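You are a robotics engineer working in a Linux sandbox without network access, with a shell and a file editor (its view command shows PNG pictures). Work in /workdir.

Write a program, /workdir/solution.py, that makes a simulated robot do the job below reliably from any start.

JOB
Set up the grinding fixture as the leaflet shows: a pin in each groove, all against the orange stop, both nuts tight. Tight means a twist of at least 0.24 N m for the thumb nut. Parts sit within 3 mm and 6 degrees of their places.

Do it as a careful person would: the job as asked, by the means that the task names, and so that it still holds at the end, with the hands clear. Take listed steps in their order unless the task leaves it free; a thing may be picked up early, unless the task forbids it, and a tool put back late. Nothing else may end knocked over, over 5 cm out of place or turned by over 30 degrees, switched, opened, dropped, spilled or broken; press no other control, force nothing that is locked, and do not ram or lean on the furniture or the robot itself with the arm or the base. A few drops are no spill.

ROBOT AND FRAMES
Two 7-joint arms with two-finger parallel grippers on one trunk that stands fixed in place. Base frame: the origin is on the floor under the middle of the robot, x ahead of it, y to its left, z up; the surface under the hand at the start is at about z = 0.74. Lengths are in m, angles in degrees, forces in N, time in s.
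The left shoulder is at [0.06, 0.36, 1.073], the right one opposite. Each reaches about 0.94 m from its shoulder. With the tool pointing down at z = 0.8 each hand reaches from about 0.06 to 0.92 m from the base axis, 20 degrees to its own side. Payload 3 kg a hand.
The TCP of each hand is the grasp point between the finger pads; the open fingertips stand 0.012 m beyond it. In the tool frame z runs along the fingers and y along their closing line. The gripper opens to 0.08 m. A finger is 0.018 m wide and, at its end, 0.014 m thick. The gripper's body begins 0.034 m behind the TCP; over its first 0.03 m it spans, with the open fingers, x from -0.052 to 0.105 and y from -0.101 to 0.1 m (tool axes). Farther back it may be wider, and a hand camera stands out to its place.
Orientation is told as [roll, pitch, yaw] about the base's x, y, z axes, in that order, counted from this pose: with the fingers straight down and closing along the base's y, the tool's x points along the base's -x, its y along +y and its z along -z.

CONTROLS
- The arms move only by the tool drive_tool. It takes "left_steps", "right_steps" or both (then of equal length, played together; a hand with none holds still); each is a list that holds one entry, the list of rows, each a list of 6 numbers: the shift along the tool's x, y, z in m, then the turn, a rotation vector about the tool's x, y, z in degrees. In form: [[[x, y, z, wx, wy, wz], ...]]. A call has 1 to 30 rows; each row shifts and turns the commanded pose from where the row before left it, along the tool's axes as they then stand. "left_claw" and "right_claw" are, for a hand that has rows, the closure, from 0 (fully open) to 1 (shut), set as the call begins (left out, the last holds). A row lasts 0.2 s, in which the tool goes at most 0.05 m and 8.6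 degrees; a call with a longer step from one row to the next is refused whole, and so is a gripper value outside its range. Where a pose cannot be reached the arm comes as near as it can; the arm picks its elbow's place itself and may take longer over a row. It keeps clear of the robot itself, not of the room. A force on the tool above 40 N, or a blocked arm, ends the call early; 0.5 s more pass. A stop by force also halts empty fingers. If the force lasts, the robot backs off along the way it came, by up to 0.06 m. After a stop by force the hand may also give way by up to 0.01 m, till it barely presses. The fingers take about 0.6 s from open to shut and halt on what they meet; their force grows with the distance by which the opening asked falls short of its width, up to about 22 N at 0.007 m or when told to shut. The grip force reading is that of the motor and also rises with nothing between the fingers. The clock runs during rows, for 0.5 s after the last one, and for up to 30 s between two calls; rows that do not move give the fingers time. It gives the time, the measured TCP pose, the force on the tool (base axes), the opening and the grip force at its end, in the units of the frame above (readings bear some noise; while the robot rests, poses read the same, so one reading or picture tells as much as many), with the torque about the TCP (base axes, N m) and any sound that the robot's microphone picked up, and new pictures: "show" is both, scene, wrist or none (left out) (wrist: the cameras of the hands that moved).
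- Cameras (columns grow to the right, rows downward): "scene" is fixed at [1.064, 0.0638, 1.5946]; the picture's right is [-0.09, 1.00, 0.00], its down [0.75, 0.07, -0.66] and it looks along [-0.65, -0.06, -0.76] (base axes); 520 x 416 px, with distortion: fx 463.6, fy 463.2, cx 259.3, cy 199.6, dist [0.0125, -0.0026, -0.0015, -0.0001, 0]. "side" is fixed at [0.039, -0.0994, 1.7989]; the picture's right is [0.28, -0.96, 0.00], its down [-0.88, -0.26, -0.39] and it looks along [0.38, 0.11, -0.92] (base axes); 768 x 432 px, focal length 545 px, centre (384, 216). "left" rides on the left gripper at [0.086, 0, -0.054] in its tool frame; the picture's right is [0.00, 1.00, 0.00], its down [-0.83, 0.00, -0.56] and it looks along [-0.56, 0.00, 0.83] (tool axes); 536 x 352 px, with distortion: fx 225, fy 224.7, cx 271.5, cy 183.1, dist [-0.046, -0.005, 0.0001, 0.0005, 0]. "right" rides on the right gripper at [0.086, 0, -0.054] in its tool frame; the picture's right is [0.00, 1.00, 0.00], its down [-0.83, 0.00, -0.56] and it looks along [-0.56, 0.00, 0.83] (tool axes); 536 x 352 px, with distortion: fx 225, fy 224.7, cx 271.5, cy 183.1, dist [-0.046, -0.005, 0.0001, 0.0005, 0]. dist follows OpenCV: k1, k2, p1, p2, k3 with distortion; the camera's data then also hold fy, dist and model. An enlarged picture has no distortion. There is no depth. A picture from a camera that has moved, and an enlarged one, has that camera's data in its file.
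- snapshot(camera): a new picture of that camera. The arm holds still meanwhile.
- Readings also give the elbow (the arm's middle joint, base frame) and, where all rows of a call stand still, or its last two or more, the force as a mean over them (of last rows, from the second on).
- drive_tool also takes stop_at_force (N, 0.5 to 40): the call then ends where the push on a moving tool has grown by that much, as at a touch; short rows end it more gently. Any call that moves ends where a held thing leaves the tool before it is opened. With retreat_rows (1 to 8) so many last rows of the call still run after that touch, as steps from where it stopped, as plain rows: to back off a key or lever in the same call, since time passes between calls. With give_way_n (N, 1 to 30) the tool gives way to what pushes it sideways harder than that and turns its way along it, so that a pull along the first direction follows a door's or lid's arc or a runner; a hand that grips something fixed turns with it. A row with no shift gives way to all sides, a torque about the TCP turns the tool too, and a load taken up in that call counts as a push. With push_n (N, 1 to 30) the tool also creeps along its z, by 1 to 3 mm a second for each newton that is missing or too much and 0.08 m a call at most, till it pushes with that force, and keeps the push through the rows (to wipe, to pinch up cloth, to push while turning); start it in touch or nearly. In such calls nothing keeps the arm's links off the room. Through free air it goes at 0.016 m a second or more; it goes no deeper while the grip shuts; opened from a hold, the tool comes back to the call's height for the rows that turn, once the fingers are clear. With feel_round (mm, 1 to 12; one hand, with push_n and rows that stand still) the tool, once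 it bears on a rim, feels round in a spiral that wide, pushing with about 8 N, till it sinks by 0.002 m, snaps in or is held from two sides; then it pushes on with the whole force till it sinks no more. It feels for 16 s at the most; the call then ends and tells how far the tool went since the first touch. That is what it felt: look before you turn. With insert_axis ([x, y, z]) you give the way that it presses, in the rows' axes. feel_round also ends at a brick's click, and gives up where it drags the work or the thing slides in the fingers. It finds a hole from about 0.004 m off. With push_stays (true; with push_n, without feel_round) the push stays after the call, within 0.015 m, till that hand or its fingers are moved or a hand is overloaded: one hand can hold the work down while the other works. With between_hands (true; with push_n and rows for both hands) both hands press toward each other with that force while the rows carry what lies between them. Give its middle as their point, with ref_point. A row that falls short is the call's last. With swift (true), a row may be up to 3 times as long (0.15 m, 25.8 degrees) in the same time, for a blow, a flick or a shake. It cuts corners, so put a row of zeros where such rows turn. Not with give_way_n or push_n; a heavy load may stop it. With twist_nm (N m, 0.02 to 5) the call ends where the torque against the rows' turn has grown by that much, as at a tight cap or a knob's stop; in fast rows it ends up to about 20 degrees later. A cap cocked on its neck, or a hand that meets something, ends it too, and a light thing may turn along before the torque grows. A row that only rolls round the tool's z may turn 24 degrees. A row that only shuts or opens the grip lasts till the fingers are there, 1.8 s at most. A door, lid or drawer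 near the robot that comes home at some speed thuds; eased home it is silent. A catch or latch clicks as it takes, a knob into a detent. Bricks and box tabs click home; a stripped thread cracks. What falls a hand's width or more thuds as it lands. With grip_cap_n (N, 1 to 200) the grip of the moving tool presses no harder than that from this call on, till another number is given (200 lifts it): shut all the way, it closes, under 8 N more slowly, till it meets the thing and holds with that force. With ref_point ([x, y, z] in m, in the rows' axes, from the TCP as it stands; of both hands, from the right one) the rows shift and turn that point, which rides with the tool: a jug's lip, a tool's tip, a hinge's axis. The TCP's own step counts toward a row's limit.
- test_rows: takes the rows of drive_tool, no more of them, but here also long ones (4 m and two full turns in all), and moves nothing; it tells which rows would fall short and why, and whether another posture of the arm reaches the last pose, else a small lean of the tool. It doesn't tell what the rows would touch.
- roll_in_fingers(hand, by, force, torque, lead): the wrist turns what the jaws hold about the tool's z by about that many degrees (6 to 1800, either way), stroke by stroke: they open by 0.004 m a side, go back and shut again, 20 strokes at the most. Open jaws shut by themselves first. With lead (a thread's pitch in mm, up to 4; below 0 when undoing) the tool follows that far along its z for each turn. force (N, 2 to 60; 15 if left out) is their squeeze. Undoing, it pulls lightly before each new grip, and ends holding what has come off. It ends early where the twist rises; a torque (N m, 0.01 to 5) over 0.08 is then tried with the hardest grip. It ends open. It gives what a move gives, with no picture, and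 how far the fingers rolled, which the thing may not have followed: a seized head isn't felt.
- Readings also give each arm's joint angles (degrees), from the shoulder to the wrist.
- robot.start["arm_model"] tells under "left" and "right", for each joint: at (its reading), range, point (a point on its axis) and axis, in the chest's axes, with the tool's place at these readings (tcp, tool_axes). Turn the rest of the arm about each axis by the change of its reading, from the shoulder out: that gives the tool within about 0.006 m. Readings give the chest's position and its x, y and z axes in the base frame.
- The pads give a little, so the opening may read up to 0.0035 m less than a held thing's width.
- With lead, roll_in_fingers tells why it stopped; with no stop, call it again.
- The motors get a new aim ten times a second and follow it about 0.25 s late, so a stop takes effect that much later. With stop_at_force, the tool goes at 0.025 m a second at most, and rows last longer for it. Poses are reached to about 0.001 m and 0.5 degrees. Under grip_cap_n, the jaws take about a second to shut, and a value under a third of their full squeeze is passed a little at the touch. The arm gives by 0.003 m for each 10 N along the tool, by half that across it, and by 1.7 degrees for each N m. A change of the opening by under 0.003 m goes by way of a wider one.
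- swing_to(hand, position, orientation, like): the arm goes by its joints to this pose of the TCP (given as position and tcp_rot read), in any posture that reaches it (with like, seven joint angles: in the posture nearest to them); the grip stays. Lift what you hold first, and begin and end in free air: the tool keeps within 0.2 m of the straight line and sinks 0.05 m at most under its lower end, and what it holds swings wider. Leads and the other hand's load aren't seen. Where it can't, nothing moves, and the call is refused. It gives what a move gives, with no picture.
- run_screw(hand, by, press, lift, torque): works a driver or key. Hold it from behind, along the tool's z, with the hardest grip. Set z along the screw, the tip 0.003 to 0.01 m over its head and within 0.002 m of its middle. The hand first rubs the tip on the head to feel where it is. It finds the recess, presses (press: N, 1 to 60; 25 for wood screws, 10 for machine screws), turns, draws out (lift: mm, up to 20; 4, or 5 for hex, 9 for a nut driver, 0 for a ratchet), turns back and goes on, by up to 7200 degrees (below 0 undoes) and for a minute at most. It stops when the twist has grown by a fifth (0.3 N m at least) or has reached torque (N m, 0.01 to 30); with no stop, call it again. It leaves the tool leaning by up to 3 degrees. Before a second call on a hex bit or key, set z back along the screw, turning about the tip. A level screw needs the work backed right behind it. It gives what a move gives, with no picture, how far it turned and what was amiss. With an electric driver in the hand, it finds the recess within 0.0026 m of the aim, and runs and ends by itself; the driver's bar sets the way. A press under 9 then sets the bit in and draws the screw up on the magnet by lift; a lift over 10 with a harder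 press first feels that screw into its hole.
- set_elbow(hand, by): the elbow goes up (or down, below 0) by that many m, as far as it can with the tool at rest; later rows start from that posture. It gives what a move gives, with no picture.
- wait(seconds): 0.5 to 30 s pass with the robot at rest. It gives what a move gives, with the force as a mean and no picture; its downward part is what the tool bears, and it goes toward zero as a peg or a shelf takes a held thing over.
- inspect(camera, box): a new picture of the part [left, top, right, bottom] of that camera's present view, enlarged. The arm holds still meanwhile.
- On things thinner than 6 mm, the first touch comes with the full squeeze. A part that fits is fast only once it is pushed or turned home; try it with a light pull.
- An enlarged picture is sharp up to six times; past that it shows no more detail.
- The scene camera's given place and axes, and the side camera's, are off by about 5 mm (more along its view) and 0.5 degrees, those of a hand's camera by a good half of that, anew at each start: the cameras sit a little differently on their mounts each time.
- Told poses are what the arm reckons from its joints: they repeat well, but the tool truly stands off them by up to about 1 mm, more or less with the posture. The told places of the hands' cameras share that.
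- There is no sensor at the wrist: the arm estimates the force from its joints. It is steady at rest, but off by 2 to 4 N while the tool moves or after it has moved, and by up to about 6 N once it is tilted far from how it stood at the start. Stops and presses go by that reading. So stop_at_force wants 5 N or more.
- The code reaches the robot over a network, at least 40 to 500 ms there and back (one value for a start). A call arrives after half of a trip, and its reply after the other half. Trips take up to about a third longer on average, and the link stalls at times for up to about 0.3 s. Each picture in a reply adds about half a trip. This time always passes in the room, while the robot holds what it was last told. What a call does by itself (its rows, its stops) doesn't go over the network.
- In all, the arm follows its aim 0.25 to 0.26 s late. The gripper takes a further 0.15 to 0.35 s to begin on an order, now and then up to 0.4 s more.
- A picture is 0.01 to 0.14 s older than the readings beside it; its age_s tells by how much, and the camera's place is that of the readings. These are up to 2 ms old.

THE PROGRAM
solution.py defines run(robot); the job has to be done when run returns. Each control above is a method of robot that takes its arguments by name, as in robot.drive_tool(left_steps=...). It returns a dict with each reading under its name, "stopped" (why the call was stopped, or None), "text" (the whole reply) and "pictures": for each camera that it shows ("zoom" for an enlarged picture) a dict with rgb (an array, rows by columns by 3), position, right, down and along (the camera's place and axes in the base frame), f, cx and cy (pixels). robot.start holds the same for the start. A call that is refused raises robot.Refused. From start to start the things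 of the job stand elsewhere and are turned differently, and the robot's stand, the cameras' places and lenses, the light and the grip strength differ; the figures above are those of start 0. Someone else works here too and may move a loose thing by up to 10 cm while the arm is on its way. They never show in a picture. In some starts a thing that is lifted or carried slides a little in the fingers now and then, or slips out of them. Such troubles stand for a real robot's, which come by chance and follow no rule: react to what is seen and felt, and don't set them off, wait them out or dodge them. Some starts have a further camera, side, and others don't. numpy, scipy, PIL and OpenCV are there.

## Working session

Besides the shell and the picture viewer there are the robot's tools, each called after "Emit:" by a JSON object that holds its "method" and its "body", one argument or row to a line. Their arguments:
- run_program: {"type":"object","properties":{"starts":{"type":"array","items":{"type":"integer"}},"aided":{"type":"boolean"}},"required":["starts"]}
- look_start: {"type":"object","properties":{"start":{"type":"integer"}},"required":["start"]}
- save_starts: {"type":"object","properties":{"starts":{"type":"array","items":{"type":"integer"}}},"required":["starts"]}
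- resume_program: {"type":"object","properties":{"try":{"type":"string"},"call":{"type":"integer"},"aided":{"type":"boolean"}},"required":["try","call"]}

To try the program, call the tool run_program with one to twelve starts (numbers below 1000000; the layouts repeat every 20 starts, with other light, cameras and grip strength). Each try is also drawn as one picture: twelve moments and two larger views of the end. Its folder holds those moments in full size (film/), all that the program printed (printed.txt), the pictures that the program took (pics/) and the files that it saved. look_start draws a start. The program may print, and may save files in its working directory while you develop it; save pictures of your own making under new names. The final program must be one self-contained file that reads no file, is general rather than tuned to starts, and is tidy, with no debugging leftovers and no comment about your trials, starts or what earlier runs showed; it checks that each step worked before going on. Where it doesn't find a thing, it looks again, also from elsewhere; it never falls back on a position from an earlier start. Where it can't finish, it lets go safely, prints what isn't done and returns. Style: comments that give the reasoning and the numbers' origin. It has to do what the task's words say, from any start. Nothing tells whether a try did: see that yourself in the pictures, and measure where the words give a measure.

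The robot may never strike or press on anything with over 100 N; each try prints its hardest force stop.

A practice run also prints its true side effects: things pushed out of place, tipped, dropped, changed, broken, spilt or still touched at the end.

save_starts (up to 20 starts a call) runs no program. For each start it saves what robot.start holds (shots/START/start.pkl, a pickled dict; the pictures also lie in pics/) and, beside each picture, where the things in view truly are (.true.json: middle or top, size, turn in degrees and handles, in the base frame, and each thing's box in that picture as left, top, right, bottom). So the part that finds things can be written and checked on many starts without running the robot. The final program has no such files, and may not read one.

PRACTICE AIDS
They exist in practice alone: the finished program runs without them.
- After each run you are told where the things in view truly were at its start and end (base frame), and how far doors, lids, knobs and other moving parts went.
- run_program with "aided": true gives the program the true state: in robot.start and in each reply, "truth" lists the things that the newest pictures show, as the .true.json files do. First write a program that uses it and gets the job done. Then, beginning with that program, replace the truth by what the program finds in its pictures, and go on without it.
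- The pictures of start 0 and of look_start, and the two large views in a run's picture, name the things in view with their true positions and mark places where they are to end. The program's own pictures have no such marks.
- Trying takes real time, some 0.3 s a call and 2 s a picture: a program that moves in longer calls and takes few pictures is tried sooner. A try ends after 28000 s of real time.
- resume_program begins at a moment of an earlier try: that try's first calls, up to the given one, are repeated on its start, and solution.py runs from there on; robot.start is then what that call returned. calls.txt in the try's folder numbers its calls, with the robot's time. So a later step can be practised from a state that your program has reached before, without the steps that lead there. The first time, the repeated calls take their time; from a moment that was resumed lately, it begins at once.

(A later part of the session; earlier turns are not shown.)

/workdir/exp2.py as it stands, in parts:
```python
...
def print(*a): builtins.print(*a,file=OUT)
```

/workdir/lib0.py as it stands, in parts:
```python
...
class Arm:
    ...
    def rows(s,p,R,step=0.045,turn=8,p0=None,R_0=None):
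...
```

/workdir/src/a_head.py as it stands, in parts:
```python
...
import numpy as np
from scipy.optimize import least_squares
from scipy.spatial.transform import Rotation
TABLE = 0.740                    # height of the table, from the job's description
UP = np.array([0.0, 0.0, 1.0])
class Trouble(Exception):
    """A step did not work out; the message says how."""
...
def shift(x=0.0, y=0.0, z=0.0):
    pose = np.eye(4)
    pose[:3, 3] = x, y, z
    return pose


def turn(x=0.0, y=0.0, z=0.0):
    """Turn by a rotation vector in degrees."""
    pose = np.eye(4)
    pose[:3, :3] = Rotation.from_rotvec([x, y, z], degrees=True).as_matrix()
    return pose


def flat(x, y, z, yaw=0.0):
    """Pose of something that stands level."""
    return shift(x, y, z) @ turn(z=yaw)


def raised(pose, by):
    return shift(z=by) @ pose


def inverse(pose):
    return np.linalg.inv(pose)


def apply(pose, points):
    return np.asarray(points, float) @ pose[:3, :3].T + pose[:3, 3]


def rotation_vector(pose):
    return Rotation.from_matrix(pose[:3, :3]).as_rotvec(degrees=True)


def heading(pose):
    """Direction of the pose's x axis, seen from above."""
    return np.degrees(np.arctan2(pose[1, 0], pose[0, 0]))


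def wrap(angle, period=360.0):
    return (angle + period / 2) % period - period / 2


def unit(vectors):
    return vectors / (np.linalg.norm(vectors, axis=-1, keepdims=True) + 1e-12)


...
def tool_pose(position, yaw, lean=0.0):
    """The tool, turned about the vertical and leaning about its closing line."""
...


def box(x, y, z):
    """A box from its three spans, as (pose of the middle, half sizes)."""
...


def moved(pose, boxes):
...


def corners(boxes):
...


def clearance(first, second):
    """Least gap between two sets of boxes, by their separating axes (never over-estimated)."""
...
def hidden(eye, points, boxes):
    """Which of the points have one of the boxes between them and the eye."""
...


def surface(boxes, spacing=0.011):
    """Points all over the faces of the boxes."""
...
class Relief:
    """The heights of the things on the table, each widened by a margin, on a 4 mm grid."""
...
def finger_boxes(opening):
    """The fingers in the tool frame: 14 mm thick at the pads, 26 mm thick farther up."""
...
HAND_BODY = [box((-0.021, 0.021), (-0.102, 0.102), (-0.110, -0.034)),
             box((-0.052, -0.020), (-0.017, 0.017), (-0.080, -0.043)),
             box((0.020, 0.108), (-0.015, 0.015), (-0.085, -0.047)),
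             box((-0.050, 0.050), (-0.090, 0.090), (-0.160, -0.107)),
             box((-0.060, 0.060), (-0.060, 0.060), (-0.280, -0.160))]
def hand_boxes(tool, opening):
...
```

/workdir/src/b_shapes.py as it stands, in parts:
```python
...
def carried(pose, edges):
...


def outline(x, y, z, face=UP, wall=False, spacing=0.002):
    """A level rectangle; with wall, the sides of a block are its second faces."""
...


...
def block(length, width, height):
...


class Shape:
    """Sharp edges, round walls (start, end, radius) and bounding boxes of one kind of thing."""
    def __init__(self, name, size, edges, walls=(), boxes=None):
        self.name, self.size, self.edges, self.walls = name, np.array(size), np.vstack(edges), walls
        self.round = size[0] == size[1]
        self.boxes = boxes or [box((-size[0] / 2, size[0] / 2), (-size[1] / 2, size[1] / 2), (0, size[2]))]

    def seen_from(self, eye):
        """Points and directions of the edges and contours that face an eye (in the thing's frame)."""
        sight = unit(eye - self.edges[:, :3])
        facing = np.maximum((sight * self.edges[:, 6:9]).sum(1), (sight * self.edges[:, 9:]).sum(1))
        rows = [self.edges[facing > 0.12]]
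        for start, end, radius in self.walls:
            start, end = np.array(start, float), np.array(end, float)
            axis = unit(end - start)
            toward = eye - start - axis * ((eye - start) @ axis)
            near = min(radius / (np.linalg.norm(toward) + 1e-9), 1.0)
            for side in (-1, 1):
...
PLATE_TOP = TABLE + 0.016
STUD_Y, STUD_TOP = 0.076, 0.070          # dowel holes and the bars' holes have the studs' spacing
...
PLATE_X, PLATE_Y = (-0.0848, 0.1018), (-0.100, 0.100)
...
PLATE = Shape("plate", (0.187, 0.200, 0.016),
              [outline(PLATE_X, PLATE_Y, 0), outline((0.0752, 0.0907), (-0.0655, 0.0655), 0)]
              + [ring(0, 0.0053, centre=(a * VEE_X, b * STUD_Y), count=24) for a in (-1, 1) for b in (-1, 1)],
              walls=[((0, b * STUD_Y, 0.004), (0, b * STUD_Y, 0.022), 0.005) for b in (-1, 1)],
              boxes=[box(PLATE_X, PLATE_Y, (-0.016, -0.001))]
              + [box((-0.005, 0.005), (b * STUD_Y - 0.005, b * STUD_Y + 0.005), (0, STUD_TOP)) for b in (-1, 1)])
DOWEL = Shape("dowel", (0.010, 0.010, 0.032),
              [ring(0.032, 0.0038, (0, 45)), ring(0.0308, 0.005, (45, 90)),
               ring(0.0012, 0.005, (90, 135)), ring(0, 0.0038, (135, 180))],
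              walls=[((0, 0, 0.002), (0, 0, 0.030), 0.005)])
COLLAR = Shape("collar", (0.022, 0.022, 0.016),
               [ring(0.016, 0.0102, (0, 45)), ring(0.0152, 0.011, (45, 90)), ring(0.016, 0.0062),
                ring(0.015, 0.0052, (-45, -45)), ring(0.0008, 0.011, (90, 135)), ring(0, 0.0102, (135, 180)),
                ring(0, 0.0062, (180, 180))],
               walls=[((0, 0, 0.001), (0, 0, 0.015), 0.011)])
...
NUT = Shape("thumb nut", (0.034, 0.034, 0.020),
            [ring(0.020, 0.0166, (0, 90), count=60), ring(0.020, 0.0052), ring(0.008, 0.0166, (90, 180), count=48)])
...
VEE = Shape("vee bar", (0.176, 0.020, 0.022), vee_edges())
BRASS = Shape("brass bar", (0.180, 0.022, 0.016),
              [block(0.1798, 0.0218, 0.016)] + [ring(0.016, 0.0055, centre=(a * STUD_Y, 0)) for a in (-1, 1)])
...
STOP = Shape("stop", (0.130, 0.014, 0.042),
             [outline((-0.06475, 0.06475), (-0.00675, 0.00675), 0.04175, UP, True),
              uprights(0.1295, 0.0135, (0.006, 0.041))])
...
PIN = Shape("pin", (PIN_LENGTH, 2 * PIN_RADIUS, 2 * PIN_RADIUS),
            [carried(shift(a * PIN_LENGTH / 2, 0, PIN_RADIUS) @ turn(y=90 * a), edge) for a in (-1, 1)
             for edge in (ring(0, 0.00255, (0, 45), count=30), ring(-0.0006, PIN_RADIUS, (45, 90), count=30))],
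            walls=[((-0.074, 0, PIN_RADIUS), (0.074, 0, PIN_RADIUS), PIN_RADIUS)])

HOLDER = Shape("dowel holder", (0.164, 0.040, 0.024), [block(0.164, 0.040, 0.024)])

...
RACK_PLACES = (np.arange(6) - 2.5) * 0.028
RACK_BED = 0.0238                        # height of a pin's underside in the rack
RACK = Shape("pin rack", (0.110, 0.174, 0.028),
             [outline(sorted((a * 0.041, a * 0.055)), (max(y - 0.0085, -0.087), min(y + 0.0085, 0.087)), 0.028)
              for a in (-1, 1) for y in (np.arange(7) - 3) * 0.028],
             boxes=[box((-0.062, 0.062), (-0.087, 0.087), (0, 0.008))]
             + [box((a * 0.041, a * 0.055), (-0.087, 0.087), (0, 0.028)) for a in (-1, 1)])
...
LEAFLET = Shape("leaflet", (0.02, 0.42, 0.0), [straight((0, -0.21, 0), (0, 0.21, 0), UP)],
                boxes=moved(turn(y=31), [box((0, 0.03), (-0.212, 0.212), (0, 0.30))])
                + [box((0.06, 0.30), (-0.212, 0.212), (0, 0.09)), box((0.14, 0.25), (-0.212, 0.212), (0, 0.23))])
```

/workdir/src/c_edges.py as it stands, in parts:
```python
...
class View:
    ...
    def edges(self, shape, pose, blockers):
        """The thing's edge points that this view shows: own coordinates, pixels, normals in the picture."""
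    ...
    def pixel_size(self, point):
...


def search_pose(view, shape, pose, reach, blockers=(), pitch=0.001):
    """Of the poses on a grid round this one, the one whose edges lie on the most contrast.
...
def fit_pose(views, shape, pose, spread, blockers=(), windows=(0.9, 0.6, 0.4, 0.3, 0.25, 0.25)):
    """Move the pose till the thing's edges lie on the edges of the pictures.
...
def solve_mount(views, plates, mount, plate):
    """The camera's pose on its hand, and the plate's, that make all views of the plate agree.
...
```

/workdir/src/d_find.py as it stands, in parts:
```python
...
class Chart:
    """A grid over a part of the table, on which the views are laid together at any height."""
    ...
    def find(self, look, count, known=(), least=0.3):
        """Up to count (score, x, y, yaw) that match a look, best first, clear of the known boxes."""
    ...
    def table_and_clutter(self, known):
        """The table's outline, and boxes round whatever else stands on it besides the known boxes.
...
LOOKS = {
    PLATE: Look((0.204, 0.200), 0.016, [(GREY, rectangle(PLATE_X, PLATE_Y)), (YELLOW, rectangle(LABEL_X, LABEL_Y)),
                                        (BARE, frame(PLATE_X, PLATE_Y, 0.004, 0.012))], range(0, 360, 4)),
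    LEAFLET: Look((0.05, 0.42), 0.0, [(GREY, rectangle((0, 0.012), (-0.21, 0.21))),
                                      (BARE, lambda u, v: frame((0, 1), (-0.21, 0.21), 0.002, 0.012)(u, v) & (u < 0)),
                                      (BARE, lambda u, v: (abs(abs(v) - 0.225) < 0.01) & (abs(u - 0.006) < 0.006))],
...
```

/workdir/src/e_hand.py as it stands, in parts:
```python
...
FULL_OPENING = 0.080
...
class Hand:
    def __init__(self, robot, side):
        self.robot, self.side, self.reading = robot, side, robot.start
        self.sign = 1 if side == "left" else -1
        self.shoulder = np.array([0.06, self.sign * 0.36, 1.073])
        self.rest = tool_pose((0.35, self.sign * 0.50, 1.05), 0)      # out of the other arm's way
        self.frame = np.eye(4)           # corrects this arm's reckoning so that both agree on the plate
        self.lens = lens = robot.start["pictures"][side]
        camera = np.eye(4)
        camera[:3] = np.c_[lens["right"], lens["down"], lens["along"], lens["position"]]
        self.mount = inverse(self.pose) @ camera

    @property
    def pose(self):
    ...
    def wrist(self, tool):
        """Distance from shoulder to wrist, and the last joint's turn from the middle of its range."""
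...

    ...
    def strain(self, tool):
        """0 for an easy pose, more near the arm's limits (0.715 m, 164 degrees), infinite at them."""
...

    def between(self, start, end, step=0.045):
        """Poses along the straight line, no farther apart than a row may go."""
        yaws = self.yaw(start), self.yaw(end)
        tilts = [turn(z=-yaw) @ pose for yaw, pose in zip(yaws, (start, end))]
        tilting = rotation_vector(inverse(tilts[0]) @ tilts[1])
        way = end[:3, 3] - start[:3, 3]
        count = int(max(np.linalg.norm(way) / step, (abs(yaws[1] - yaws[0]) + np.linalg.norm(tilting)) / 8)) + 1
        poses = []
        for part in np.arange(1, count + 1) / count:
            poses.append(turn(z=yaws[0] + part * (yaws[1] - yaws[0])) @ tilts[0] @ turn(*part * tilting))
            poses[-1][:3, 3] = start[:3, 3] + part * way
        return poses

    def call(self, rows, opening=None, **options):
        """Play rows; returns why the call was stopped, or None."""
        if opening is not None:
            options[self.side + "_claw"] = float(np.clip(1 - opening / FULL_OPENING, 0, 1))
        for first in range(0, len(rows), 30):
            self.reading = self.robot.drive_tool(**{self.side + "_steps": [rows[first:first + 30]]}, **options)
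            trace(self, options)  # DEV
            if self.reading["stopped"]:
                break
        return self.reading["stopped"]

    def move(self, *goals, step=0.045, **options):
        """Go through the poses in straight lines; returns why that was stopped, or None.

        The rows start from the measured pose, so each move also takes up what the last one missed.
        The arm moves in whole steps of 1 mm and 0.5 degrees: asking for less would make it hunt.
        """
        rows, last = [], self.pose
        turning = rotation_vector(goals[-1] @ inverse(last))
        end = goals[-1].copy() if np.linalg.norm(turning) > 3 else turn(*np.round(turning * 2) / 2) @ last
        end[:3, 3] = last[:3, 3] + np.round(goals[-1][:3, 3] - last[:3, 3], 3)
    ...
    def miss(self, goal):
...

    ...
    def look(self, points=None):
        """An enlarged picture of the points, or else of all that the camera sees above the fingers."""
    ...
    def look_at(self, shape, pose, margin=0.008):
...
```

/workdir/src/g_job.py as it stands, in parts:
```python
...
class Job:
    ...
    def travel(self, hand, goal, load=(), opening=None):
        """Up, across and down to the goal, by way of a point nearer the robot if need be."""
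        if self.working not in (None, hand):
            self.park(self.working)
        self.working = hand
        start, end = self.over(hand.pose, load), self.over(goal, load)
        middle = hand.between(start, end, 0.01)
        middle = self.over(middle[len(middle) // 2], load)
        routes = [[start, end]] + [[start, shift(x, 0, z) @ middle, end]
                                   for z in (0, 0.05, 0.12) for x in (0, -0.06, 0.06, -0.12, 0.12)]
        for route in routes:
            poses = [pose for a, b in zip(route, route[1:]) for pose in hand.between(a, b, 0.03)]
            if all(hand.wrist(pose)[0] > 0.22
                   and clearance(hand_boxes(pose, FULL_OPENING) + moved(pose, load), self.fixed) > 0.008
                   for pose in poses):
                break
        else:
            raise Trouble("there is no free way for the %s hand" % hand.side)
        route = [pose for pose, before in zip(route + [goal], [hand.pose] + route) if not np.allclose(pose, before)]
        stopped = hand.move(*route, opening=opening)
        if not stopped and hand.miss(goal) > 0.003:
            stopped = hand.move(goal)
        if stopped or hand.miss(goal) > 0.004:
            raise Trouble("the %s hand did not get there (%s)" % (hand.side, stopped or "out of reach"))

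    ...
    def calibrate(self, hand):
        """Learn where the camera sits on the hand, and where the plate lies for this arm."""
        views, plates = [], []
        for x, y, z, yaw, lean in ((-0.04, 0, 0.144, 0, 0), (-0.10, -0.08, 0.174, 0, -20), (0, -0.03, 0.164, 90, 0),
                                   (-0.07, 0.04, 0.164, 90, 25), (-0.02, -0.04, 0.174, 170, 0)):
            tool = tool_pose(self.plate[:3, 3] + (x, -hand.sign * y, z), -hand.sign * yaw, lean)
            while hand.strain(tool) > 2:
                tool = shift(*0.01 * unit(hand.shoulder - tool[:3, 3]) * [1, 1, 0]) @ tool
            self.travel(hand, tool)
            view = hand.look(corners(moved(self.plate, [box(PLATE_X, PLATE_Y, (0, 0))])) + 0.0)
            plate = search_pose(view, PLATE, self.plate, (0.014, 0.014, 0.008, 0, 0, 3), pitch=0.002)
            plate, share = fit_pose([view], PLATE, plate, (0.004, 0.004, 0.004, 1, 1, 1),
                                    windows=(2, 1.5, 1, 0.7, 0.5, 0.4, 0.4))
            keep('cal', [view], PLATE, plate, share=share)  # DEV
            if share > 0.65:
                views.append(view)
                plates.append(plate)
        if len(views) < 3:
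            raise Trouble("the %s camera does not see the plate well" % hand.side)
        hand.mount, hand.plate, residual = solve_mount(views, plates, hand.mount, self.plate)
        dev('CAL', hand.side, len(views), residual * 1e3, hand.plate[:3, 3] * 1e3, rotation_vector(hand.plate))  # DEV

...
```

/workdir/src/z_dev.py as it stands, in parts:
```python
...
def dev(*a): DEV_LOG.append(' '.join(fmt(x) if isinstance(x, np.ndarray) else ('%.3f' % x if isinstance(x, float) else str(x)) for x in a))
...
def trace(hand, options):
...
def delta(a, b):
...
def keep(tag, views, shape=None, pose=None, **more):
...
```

```bash
cd /workdir; python3 - <<'E'
import re
def sub(f,a,b,n=1):
    s=open(f).read(); assert a in s,(f,a); open(f,'w').write(s.replace(a,b) if n==0 else s.replace(a,b,n))
f='src/b_shapes.py'
sub(f,'HOLDER = Shape("dowel holder", (0.164, 0.040, 0.024), [block(0.164, 0.040, 0.024)])','HOLDER = Shape("dowel holder", (0.164, 0.040, 0.016), [block(0.164, 0.040, 0.016)])')
sub(f,'''        self.boxes = boxes or [box((-size[0] / 2, size[0] / 2), (-size[1] / 2, size[1] / 2), (0, size[2]))]
''','''        self.boxes = boxes or [box((-size[0] / 2, size[0] / 2), (-size[1] / 2, size[1] / 2), (0, size[2]))]
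        self.kind, self.upright = self, np.eye(4)       # the thing the right way up, and its pose in this frame

    def tipped(self, turning, more_edges=()):
        """The same thing lying on another face, with its frame again in the middle of the underside."""
        size = np.round(abs(turning[:3, :3]) @ self.size, 6)
        upright = shift(z=size[2] / 2) @ turning @ shift(z=-self.size[2] / 2)
        other = Shape(self.name, size, [carried(upright, edges) for edges in (self.edges, *more_edges)],
                      [(*apply(upright, wall[:2]), wall[2]) for wall in self.walls])
        other.kind, other.upright = self, upright
        return other
''')
sub(f,'''HOLDER = Shape(''','''# How a part may lie after a fall, each a quarter turn from the one before.  Only the vee bar and the
# nut differ upside down.
LIES = {DOWEL: [DOWEL, DOWEL.tipped(turn(y=90))],
        COLLAR: [COLLAR, COLLAR.tipped(turn(y=90))],
        NUT: [NUT, NUT.tipped(turn(y=90)), NUT.tipped(turn(x=180))],
        VEE: [VEE, VEE.tipped(turn(x=90)), VEE.tipped(turn(x=180))],
        BRASS: [BRASS, BRASS.tipped(turn(x=90))],
        STOP: [STOP, STOP.tipped(turn(x=90), [outline((-0.06475, 0.06475), (-0.00675, 0.00675), 0.00025, -UP, True)])],
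        PIN: [PIN]}

HOLDER = Shape(''')
f='src/e_hand.py'
sub(f,'''        self.mount = inverse(self.pose) @ camera
''','''        self.mount = inverse(self.pose) @ camera
        self.part, self.held = None, None                # what the fingers hold, and its pose in the tool's frame
''')
sub(f,'''    def between(self, start, end, step=0.045):
        """Poses along the straight line, no farther apart than a row may go."""''','''    def between(self, start, end, step=0.045, count=None):
        """Poses along the straight line: so many, or else as many as the rows' limits ask for."""''')
sub(f,'''        count = int(max(np.linalg.norm(way) / step, (abs(yaws[1] - yaws[0]) + np.linalg.norm(tilting)) / 8)) + 1
''','''        angle = abs(yaws[1] - yaws[0]) + np.linalg.norm(tilting)
        count = count or int(max(np.linalg.norm(way) / step, angle / 8)) + 1
''')
sub(f,'''            self.reading = self.robot.drive_tool(**{self.side + "_steps": [rows[first:first + 30]]}, **options)
            trace(self, options)  # DEV
            if self.reading["stopped"]:
                break
        return self.reading["stopped"]
''','''            self.reading = self.robot.drive_tool(**{self.side + "_steps": [rows[first:first + 30]]}, **options)
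            trace(self, options)  # DEV
            stopped = self.reading["stopped"]
            if self.part and (not self.holds(self.part.shape) or "left the tool" in (stopped or "")):
                part, self.part = self.part, None
                part.lose(self.pose @ self.held)
                raise Trouble("the %s slipped out of the fingers" % part.shape.name)
            if stopped:
                return stopped
        return None

    def holds(self, shape):
        """The pads give, so the opening reads up to 3.5 mm less than the width."""
        return -0.0042 < self.opening - shape.size[1] < 0.002
''')
E
cat > src/f_plan.py <<'E'


# ---------------------------------------------------------------------------------------------
# Choosing the arm and the grip
# ---------------------------------------------------------------------------------------------

class Part:
    """One of the loose things.  Its pose is None while it is in a hand or astray."""

    def __init__(self, shape, pose):
        self.shape, self.pose, self.placed = shape, pose, False
        self.last_seen = None            # set while it is astray

    @property
    def boxes(self):
        return [] if self.pose is None else moved(self.pose, self.shape.boxes)

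    def lose(self, pose):
        self.pose, self.last_seen = None, pose[:3, 3]


# For fitting each kind of part: the height of the fingertips above its underside, so that they stay
# clear of what it is set on or in; and where along its length it may be held.  The bars are heavy and
# are held near the middle.  A pin is held by its end, since no finger fits between the laid pins.
GRIPS = {DOWEL: ((0.016,), (0,)),
         VEE: ((0.007, 0.012), (0, -0.011, 0.011, -0.022, 0.022)),
         STOP: ((0.024, 0.029), (0, -0.012, 0.012, -0.024, 0.024)),
         PIN: ((-0.005, 0.0005), (-0.069, -0.071, -0.073)),
         BRASS: ((0.003, 0.006), (0, -0.011, 0.011, -0.022, 0.022)),
         COLLAR: ((0.003,), (0,)),
         NUT: ((0.006,), (0,))}
LEANS = (0, 10, 20, 30, -10, -20)        # a lean takes the wrist nearer or farther and so adds reach
PLAY = 0.0035                            # the open fingers' gap to each side of a part
TABLE_TOP = box((0, 1.5), (-1, 1), (TABLE - 0.1, TABLE - 0.001))


def grips(tips, offsets, leans, yaws):
    """(cost, tool pose in the part's frame), cheapest first; the first of each list costs nothing."""
    options = []
    for tip, offset, lean, yaw in itertools.product(tips, offsets, leans, yaws):
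        height = tip + 0.012 * np.cos(np.radians(lean)) + 0.009 * abs(np.sin(np.radians(lean)))
        cost = abs(tip - tips[0]) / 0.004 + abs(offset - offsets[0]) / 0.008 + max(lean / 10, -lean / 6)
        options.append((cost, tool_pose((offset, 0, height), yaw, lean)))
    return sorted(options, key=lambda option: option[0])


def fitting_grips(shape):
    """A nut is turned about the tool's axis, so the hand may not lean with it."""
    return grips(*GRIPS[shape], (0,) if shape is NUT else LEANS, (0, 180) if shape is PIN else (0,))


def moving_grips(shape, leans=LEANS):
    """Grips that only have to lift the part.  The pads must reach below the middle of a round side."""
    length, _, height = shape.size
    tips = (0.001, height / 2 - 0.003) if shape.walls and not shape.round else (height / 4, height - 0.008)
    reach = 0 if shape.round else 0.072 if shape is PIN else min(length / 2, 0.036)
    offsets = sorted(np.linspace(-reach, reach, 13 if shape is PIN else 7 if reach else 1), key=abs)
    return grips(tips, offsets, leans, (0, 180))


def likenesses(shape, pose):
    """The poses in which the part looks the same.  A part on its side has only the one."""
    on_side = abs(shape.upright[2, 2]) < 0.5
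    return [pose @ turn(z=yaw) for yaw in (range(0, 360, 15) if shape.round else (0,) if on_side else (0, 180))]


def easiest(hand, shape, poses, grip, obstacles):
    """(cost, pose) for the one of the part's poses where the hand has most room and reach."""
    best = np.inf, None
    for pose in poses:
        tool = pose @ grip
        cost = hand.strain(tool) + abs(hand.wrist(tool)[1]) / 400
        if cost < best[0]:
            boxes = hand_boxes(tool, shape.size[1] + 2 * PLAY)
            fingers, body = clearance(boxes[:6], obstacles), clearance(boxes[6:], obstacles + [TABLE_TOP])
            if fingers > 0.001 and body > 0.003 and corners(boxes[:6])[:, 2].min() > TABLE:
                cost += max(0, 0.005 - fingers) / 0.001 + max(0, 0.012 - body) / 0.002
                best = min(best, (cost, pose), key=lambda option: option[0])
    return best


class Plan:
    """Which hand holds the part how (grip), and the part's poses at the pick and at the place."""

    def __init__(self, cost=np.inf, hand=None, grip=None, pick=None, place=None):
        self.cost, self.hand, self.grip, self.pick, self.place = cost, hand, grip, pick, place


def plan_move(hands, shape, start, goal, obstacles):
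    """The easiest way to take a part from start to goal, or only to lift it if goal is None.

    The cost is infinite if there is no way.
    """
    best = Plan()
    for hand in hands:
        for cost, grip in moving_grips(shape) if goal is None else fitting_grips(shape):
            if cost >= best.cost:
                break
            pick_cost, pick = easiest(hand, shape, likenesses(shape, start), grip, obstacles)
            place_cost, place = 0, None
            if goal is not None and cost + pick_cost < best.cost:
                # A pin's free end has to point at the stop.
                place_cost, place = easiest(hand, shape, [goal] if shape is PIN else likenesses(shape, goal),
                                            grip, obstacles)
            if cost + pick_cost + place_cost < best.cost:
                best = Plan(cost + pick_cost + place_cost, hand, grip, pick, place)
    return best
E
cat > src/g_place.py <<'E'


# ---------------------------------------------------------------------------------------------
# What is known of the table, and moving and looking over it
# ---------------------------------------------------------------------------------------------

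CLEAR_HEIGHT = PLATE_TOP + STUD_TOP + 0.016      # what is higher than this passes over the fixture
CARRY_HEIGHT = 0.012                             # a load goes this low over things, so that a fall is short
TABLE_AREA = (0.2, 1.05), (-0.65, 0.65)          # as far as the arms reach
COUNTS = {BRASS: 1, STOP: 1, VEE: 2, NUT: 2, COLLAR: 2, DOWEL: 4}      # the leaflet's list, large things first


def over(tool):
    """The pose straight above this one in which the empty hand passes over the fixture."""
    return raised(tool, max(0.05, CLEAR_HEIGHT - corners(hand_boxes(tool, 0.04))[:, 2].min()))


class Workplace:
    def __init__(self, robot):
        self.robot = robot
        self.hands = self.right, self.left = Hand(robot, "right"), Hand(robot, "left")
        self.fixed = {}                  # the poses of plate, leaflet, rack and holder
        self.parts, self.clutter = [], []
        self.table = None                # the lines of the table's outline

    def known(self, without=None):
        return [each for shape, pose in self.fixed.items() for each in moved(pose, shape.boxes)] \
            + [each for part in self.parts if part is not without for each in part.boxes]

    def obstacles(self, without=None):
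        return self.known(without) + self.clutter

    def blockers(self, without=None):
        """What may hide a part; a little smaller, so as not to swallow the edges that touch it."""
        return [(middle, half - 0.001) for middle, half in self.known(without)]

    def inland(self, points):
        """How far inside the table's edge each point is."""
        return -(points[..., :2] @ self.table[:, :2].T + self.table[:, 2]).max(-1)

    def other(self, hand):
        return self.left if hand is self.right else self.right

    # -- moving ---------------------------------------------------------------------------------

    def route(self, hand, goal, step, obstacles):
        """Poses that take hand and load over all things to above the goal.

        Of a fan of curves, the one is taken that is short, low and within the arm's reach.
        """
        relief = Relief(obstacles, 0.008)
        load = moved(hand.held, hand.part.shape.boxes) if hand.part else []
        line = np.array([hand.pose] + hand.between(hand.pose, goal, count=80))
        hull = surface(finger_boxes(hand.opening if load else 0.05) + HAND_BODY + load)
        points = hull @ line[:, :3, :3].transpose(0, 2, 1) + line[:, None, :3, 3]
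        options = []
        for swerve in itertools.product(np.arange(-4, 5) * 0.05, repeat=2):
            bend = np.outer(np.sin(np.linspace(0, np.pi, len(line))), (*swerve, 0))
            lift = relief.lift(points + bend[:, None]) + CARRY_HEIGHT
            if not load:
                lift = np.maximum(np.maximum(lift, CLEAR_HEIGHT - points[..., 2].min(1)), 0)
            path = line[:, :3, 3] + bend + np.outer(lift, UP)
            path[:, 2] = np.minimum(np.maximum.accumulate(path[:, 2]), np.maximum.accumulate(path[::-1, 2])[::-1])
            strides = np.linalg.norm(np.diff(path, axis=0), axis=1)
            toll = 1 + (path[1:, 2] - path[:, 2].min()) / 0.02 + 20 * (self.inland(path[1:]) < 0.03) if load else 1
            options.append((((strides + 0.001) * toll).sum(), strides.sum(), path))
        for _, length, path in sorted(options, key=lambda option: option[0]):
            stride = int(np.clip(80 * step / (length + 1e-6), 1, 8))
            poses = line.copy()
            poses[:, :3, 3] = path
            poses[:, 2, 3] = maximum_filter1d(path[:, 2], 2 * stride + 1)
            poses = [*poses[:-1:stride], poses[-1]]
            if all(0.215 < hand.wrist(pose)[0] < 0.712 for pose in poses[2:-2]):
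                return poses
        raise Trouble("there is no free way for the %s hand" % hand.side)

    def travel(self, hand, goal, opening=None, alone=True):
        """Up, across and down to the goal.  The other arm is sent out of the way first."""
        other = self.other(hand)
        if alone:
            self.park(other)
        step = 0.02 if hand.part else 0.045              # 0.1 m/s with a load
        poses = self.route(hand, goal, step, self.obstacles())
        stopped = hand.move(*poses, goal, step=step, opening=opening)
        if not stopped and hand.miss(goal) > 0.003:
            stopped = hand.move(goal)
        if stopped or hand.miss(goal) > 0.004:
            raise Trouble("the %s hand did not get there (%s)" % (hand.side, stopped or "out of reach"))

    def park(self, hand):
        if hand.miss(hand.rest) > 0.01:
            self.travel(hand, hand.rest, alone=False)

    # -- looking --------------------------------------------------------------------------------

    def survey(self):
        """Pictures of the whole table from 0.36 m above it, which is over the leaflet's top."""
        views = []
        for hand, y in ((self.left, 0.3), (self.right, -0.3), (self.right, 0.0)):
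            for x, lean in ((0.44, 20), (0.62, 0)):
                tool = tool_pose((0, 0, 0), 0, lean)
                self.travel(hand, shift(*np.array([x, y, 1.10]) - (tool @ hand.mount)[:3, 3]) @ tool, FULL_OPENING)
                views += hand.look()
        keep('survey', views)  # DEV
        return views

    def calibrate(self, hand):
        """Learn where the camera sits on the hand; returns the plate's pose as this arm reckons it."""
        views, plates, rough = [], [], self.fixed[PLATE]
        for x, y, z, yaw, lean in ((-0.04, 0, 0.144, 0, 0), (-0.10, -0.08, 0.174, 0, -20), (0, -0.03, 0.164, 90, 0),
                                   (-0.07, 0.04, 0.164, 90, 25), (-0.02, -0.04, 0.174, 170, 0)):
            tool = tool_pose(rough[:3, 3] + (x, -hand.sign * y, z), -hand.sign * yaw, lean)
            while hand.strain(tool) > 2 and tool[0, 3] > 0.3:
                tool = shift(*0.01 * unit(hand.shoulder - tool[:3, 3]) * [1, 1, 0]) @ tool
            self.travel(hand, tool)
            view = hand.look(corners(moved(rough, [box(PLATE_X, PLATE_Y, (0, 0))])))
            plate, _ = search_pose(view, PLATE, rough, (0.014, 0.014, 0.008, 0, 0, 3), pitch=0.002)
            plate, share = fit_pose([view], PLATE, plate, (0.004, 0.004, 0.004, 1, 1, 1),
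                                    windows=(2, 1.5, 1, 0.7, 0.5, 0.4, 0.4))
            keep('cal', [view], PLATE, plate, share=share)  # DEV
            if share > 0.65:
                views.append(view)
                plates.append(plate)
        if len(views) < 3:
            raise Trouble("the %s camera does not see the plate well" % hand.side)
        hand.mount, plate, residual = solve_mount(views, plates, hand.mount, rough)
        dev('CAL', hand.side, len(views), residual * 1e3, plate[:3, 3] * 1e3, rotation_vector(plate))  # DEV
        return flat(*plate[:3, 3], heading(plate))

    def find_everything(self):
        views = self.survey()
        coarse, fine = Chart(views, *TABLE_AREA, 0.003), Chart(views, *TABLE_AREA)
        for shape, height, least in ((PLATE, PLATE_TOP, 0.45), (LEAFLET, TABLE, 0.7)):
            for _, x, y, yaw in coarse.find(LOOKS[shape], 1, self.known(), least):
                self.fixed[shape] = flat(x, y, height, yaw)
        if PLATE not in self.fixed:
            raise Trouble("the plate is not in sight")
        plates = [self.calibrate(hand) for hand in self.hands]
        self.fixed[PLATE] = flat(*plates[0][:2, 3], PLATE_TOP, heading(plates[0]))
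        for hand, plate in zip(self.hands, plates):
            hand.frame = self.fixed[PLATE] @ inverse(plate)
        if LEAFLET in self.fixed:        # once more, now that the cameras are known
            for _, x, y, yaw in coarse.find(LOOKS[LEAFLET], 1, least=0.7):
                self.fixed[LEAFLET] = flat(x, y, TABLE, yaw)
        for shape, count in {RACK: 1, **COUNTS, HOLDER: 1}.items():
            for score, x, y, yaw in (fine if shape.round else coarse).find(LOOKS[shape], count, self.known(), 0.5):
                pose = flat(x, y, TABLE, yaw)
                if not shape.round:
                    view = max(views, key=lambda v: len(v.edges(shape, pose, ())[0]) / v.pixel_size(pose[:3, 3]))
                    pose, _ = search_pose(view, shape, pose, (0.007, 0.007, 0, 0, 0, 5))
                dev('FOUND', shape.name, score, pose[:2, 3] * 1e3, heading(pose))  # DEV
                if shape in COUNTS:
                    self.parts.append(Part(shape, pose))
                else:
                    self.fixed[shape] = pose
        if RACK in self.fixed:
            self.parts += [Part(PIN, self.fixed[RACK] @ shift(0, y, RACK_BED)) for y in RACK_PLACES]
        self.map_clutter(coarse)

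    def map_clutter(self, chart):
        outline_points, self.clutter = chart.table_and_clutter(self.known())
        self.table = ConvexHull(outline_points).equations
        dev('CLUTTER', [(np.round(m[:2, 3] * 100).astype(int).tolist(), np.round(h * 200).astype(int).tolist()) for m, h in self.clutter])  # DEV

    def look_round(self, target, radius, count):
        """Pictures of a ball round the target from as many different sides as the nearer arm reaches."""
        options, obstacles = [], self.obstacles()
        distance = max(0.19, 2.1 * radius)       # the picture spans 26 degrees above and below its middle
        for hand, yaw, lean in itertools.product(self.hands, range(0, 360, 30), (0, 20)):
            tool = tool_pose((0, 0, 0), yaw, lean)
            camera = tool @ hand.mount
            sight = camera[:3, :3] @ unit(np.array([0, -0.23, 1]))
            tool = shift(*target - distance * sight - camera[:3, 3]) @ tool
            if hand.strain(tool) < 1 and clearance(hand_boxes(tool, FULL_OPENING), obstacles) > 0.02 \
                    and not hidden(target - distance * sight, target, moved(self.fixed.get(LEAFLET, shift(x=9)), LEAFLET.boxes)):
                options.append((hand, tool, sight))
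        if not options:
            return []
        hand = max(self.hands, key=lambda each: sum(option[0] is each for option in options))
        options = [option[1:] for option in options if option[0] is hand]
        chosen = [min(options, key=lambda option: option[1][2] + option[0][0, 3] / 10)]      # the steepest first
        while len(chosen) < count:
            chosen.append(min(options, key=lambda option: max(option[1] @ sight for _, sight in chosen)))
        views = []
        for tool, _ in sorted(chosen, key=lambda option: hand.yaw(option[0])):
            self.travel(hand, tool, FULL_OPENING)
            views.append(hand.look(target + radius * np.vstack([np.eye(3), -np.eye(3)]) @ (tool @ hand.mount)[:3, :3].T))
        return views

    def measure_rack(self):
        """Measure the rack and its pins from near by; the ends of the pins are not in line."""
        rough = self.fixed[RACK]
        hand = self.left if rough[1, 3] > 0 else self.right
        self.travel(hand, flat(*rough[:3, 3], wrap(heading(rough), 180)) @ tool_pose((-0.03, 0, 0.15), 0), FULL_OPENING)
        view = hand.look_at(RACK, rough, 0.025)
        rack, _ = search_pose(view, RACK, rough, (0.008, 0.008, 0, 0, 0, 4))
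        rack, share = fit_pose([view], RACK, rack, (0.003, 0.003, 0.0005, 0, 0, 2))
        keep('rack', [view], RACK, rack, share=share)  # DEV
        dev('RACK', share, delta(rough, rack))  # DEV
        self.fixed[RACK] = rack
        for part, y in zip([part for part in self.parts if part.shape is PIN], RACK_PLACES):
            pose, _ = search_pose(view, PIN, rack @ shift(0, y, RACK_BED), (0.006, 0, 0, 0, 0, 0), pitch=0.0005)
            part.pose, share = fit_pose([view], PIN, pose, (0.001, 0.0003, 0, 0, 0, 0))
            dev('PIN', share, delta(rack @ shift(0, y, RACK_BED), part.pose))  # DEV
E
sed -i 's/^from scipy.optimize import least_squares/from scipy.ndimage import maximum_filter1d\nfrom scipy.optimize import least_squares\nfrom scipy.spatial import ConvexHull/' src/a_head.py
mv src/g_job.py keep_g_job_v1.py
for r in runs/010_start*; do grep -E "^(HELD|CHECK|HIGH|LOW)" $r/dev.txt; done | python3 -c "
import sys,re,collections,numpy as np
D=collections.defaultdict(list)
for l in sys.stdin:
    m=re.match(r'(\w+) ([a-z ]+) ([\d.]+) \[(.*?)\]\[(.*?)\]',l)
    D[m[1],m[2]].append([float(m[3])]+list(map(float,m[4].split()+m[5].split())))
np.set_printoptions(precision=1,suppress=True)
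for k in sorted(D):
    a=np.array(D[k]); print(k,len(a),'share min %.2f med %.2f'%(a[:,0].min(),np.median(a[:,0])),'maxdev',abs(a[:,1:]).max(0))
"
```

```text
('CHECK', 'brass bar') 4 share min 0.76 med 0.82 maxdev [0.5 0.4 0.8 0.3 0.6 0.1]
('CHECK', 'collar') 8 share min 0.77 med 0.81 maxdev [0.7 0.5 1.9 0.1 0.7 0. ]
('CHECK', 'dowel') 20 share min 0.43 med 0.77 maxdev [0.5 0.4 1.2 0.4 0.4 0. ]
('CHECK', 'pin') 30 share min 0.44 med 0.68 maxdev [0.3 1.2 0.8 0.1 0.3 1.6]
('CHECK', 'stop') 5 share min 0.78 med 0.86 maxdev [1.3 0.8 2.1 1.3 2.8 0.2]
('CHECK', 'thumb nut') 6 share min 0.48 med 0.72 maxdev [0.8 0.5 2.4 0.3 0.5 0. ]
('CHECK', 'vee bar') 10 share min 0.88 med 0.93 maxdev [0.8 0.9 1.5 0.1 0.9 0.3]
('HELD', 'brass bar') 4 share min 0.75 med 0.77 maxdev [0.2 0.2 0.4 0.1 0.3 0.2]
('HELD', 'collar') 8 share min 0.89 med 0.97 maxdev [0.4 0.2 0.5 0.1 0.9 0. ]
('HELD', 'dowel') 20 share min 0.92 med 0.98 maxdev [0.1 0.3 0.1 0.2 0.3 0. ]
('HELD', 'pin') 30 share min 0.50 med 0.79 maxdev [0.1 0.6 0.2 0.  0.7 0.4]
('HELD', 'stop') 5 share min 0.75 med 0.82 maxdev [0.8 0.2 0.9 0.3 0.5 0.2]
('HELD', 'thumb nut') 6 share min 0.64 med 0.68 maxdev [0.1 0.2 0.2 0.1 0.7 0. ]
('HELD', 'vee bar') 10 share min 0.77 med 0.82 maxdev [0.4 0.3 1.4 0.1 0.6 0.3]
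('HIGH', 'brass bar') 5 share min 0.95 med 0.98 maxdev [2.  2.  0.5 0.  0.  0.5]
('HIGH', 'collar') 8 share min 0.50 med 0.72 maxdev [1.3 1.5 0.3 0.  0.  0. ]
('HIGH', 'dowel') 21 share min 0.75 med 0.89 maxdev [1.7 2.7 0.1 0.  0.  0. ]
('HIGH', 'pin') 30 share min 0.45 med 0.71 maxdev [7.  1.2 0.2 0.  0.  1. ]
('HIGH', 'stop') 5 share min 0.71 med 0.88 maxdev [2.3 2.2 0.7 0.  0.  0.4]
('HIGH', 'thumb nut') 7 share min 0.66 med 0.75 maxdev [1.2 1.7 0.2 0.  0.  0. ]
('HIGH', 'vee bar') 10 share min 0.90 med 0.93 maxdev [2.1 1.8 0.7 0.  0.  0.5]
('LOW', 'brass bar') 5 share min 0.86 med 0.90 maxdev [0.1 0.2 0.3 0.  0.  0.1]
('LOW', 'collar') 8 share min 0.58 med 0.77 maxdev [0.8 0.2 1.3 0.  0.  0. ]
('LOW', 'dowel') 21 share min 0.65 med 0.87 maxdev [0.1 0.2 0.6 0.  0.  0. ]
('LOW', 'pin') 30 share min 0.49 med 0.64 maxdev [0.8 0.2 1.6 0.  0.  0.3]
('LOW', 'stop') 5 share min 0.77 med 0.91 maxdev [1.5 0.1 1.5 0.  0.  0.3]
('LOW', 'thumb nut') 7 share min 0.39 med 0.74 maxdev [0.5 0.1 0.7 0.  0.  0. ]
('LOW', 'vee bar') 10 share min 0.77 med 0.89 maxdev [0.3 0.2 0.6 0.  0.  0.1]
```

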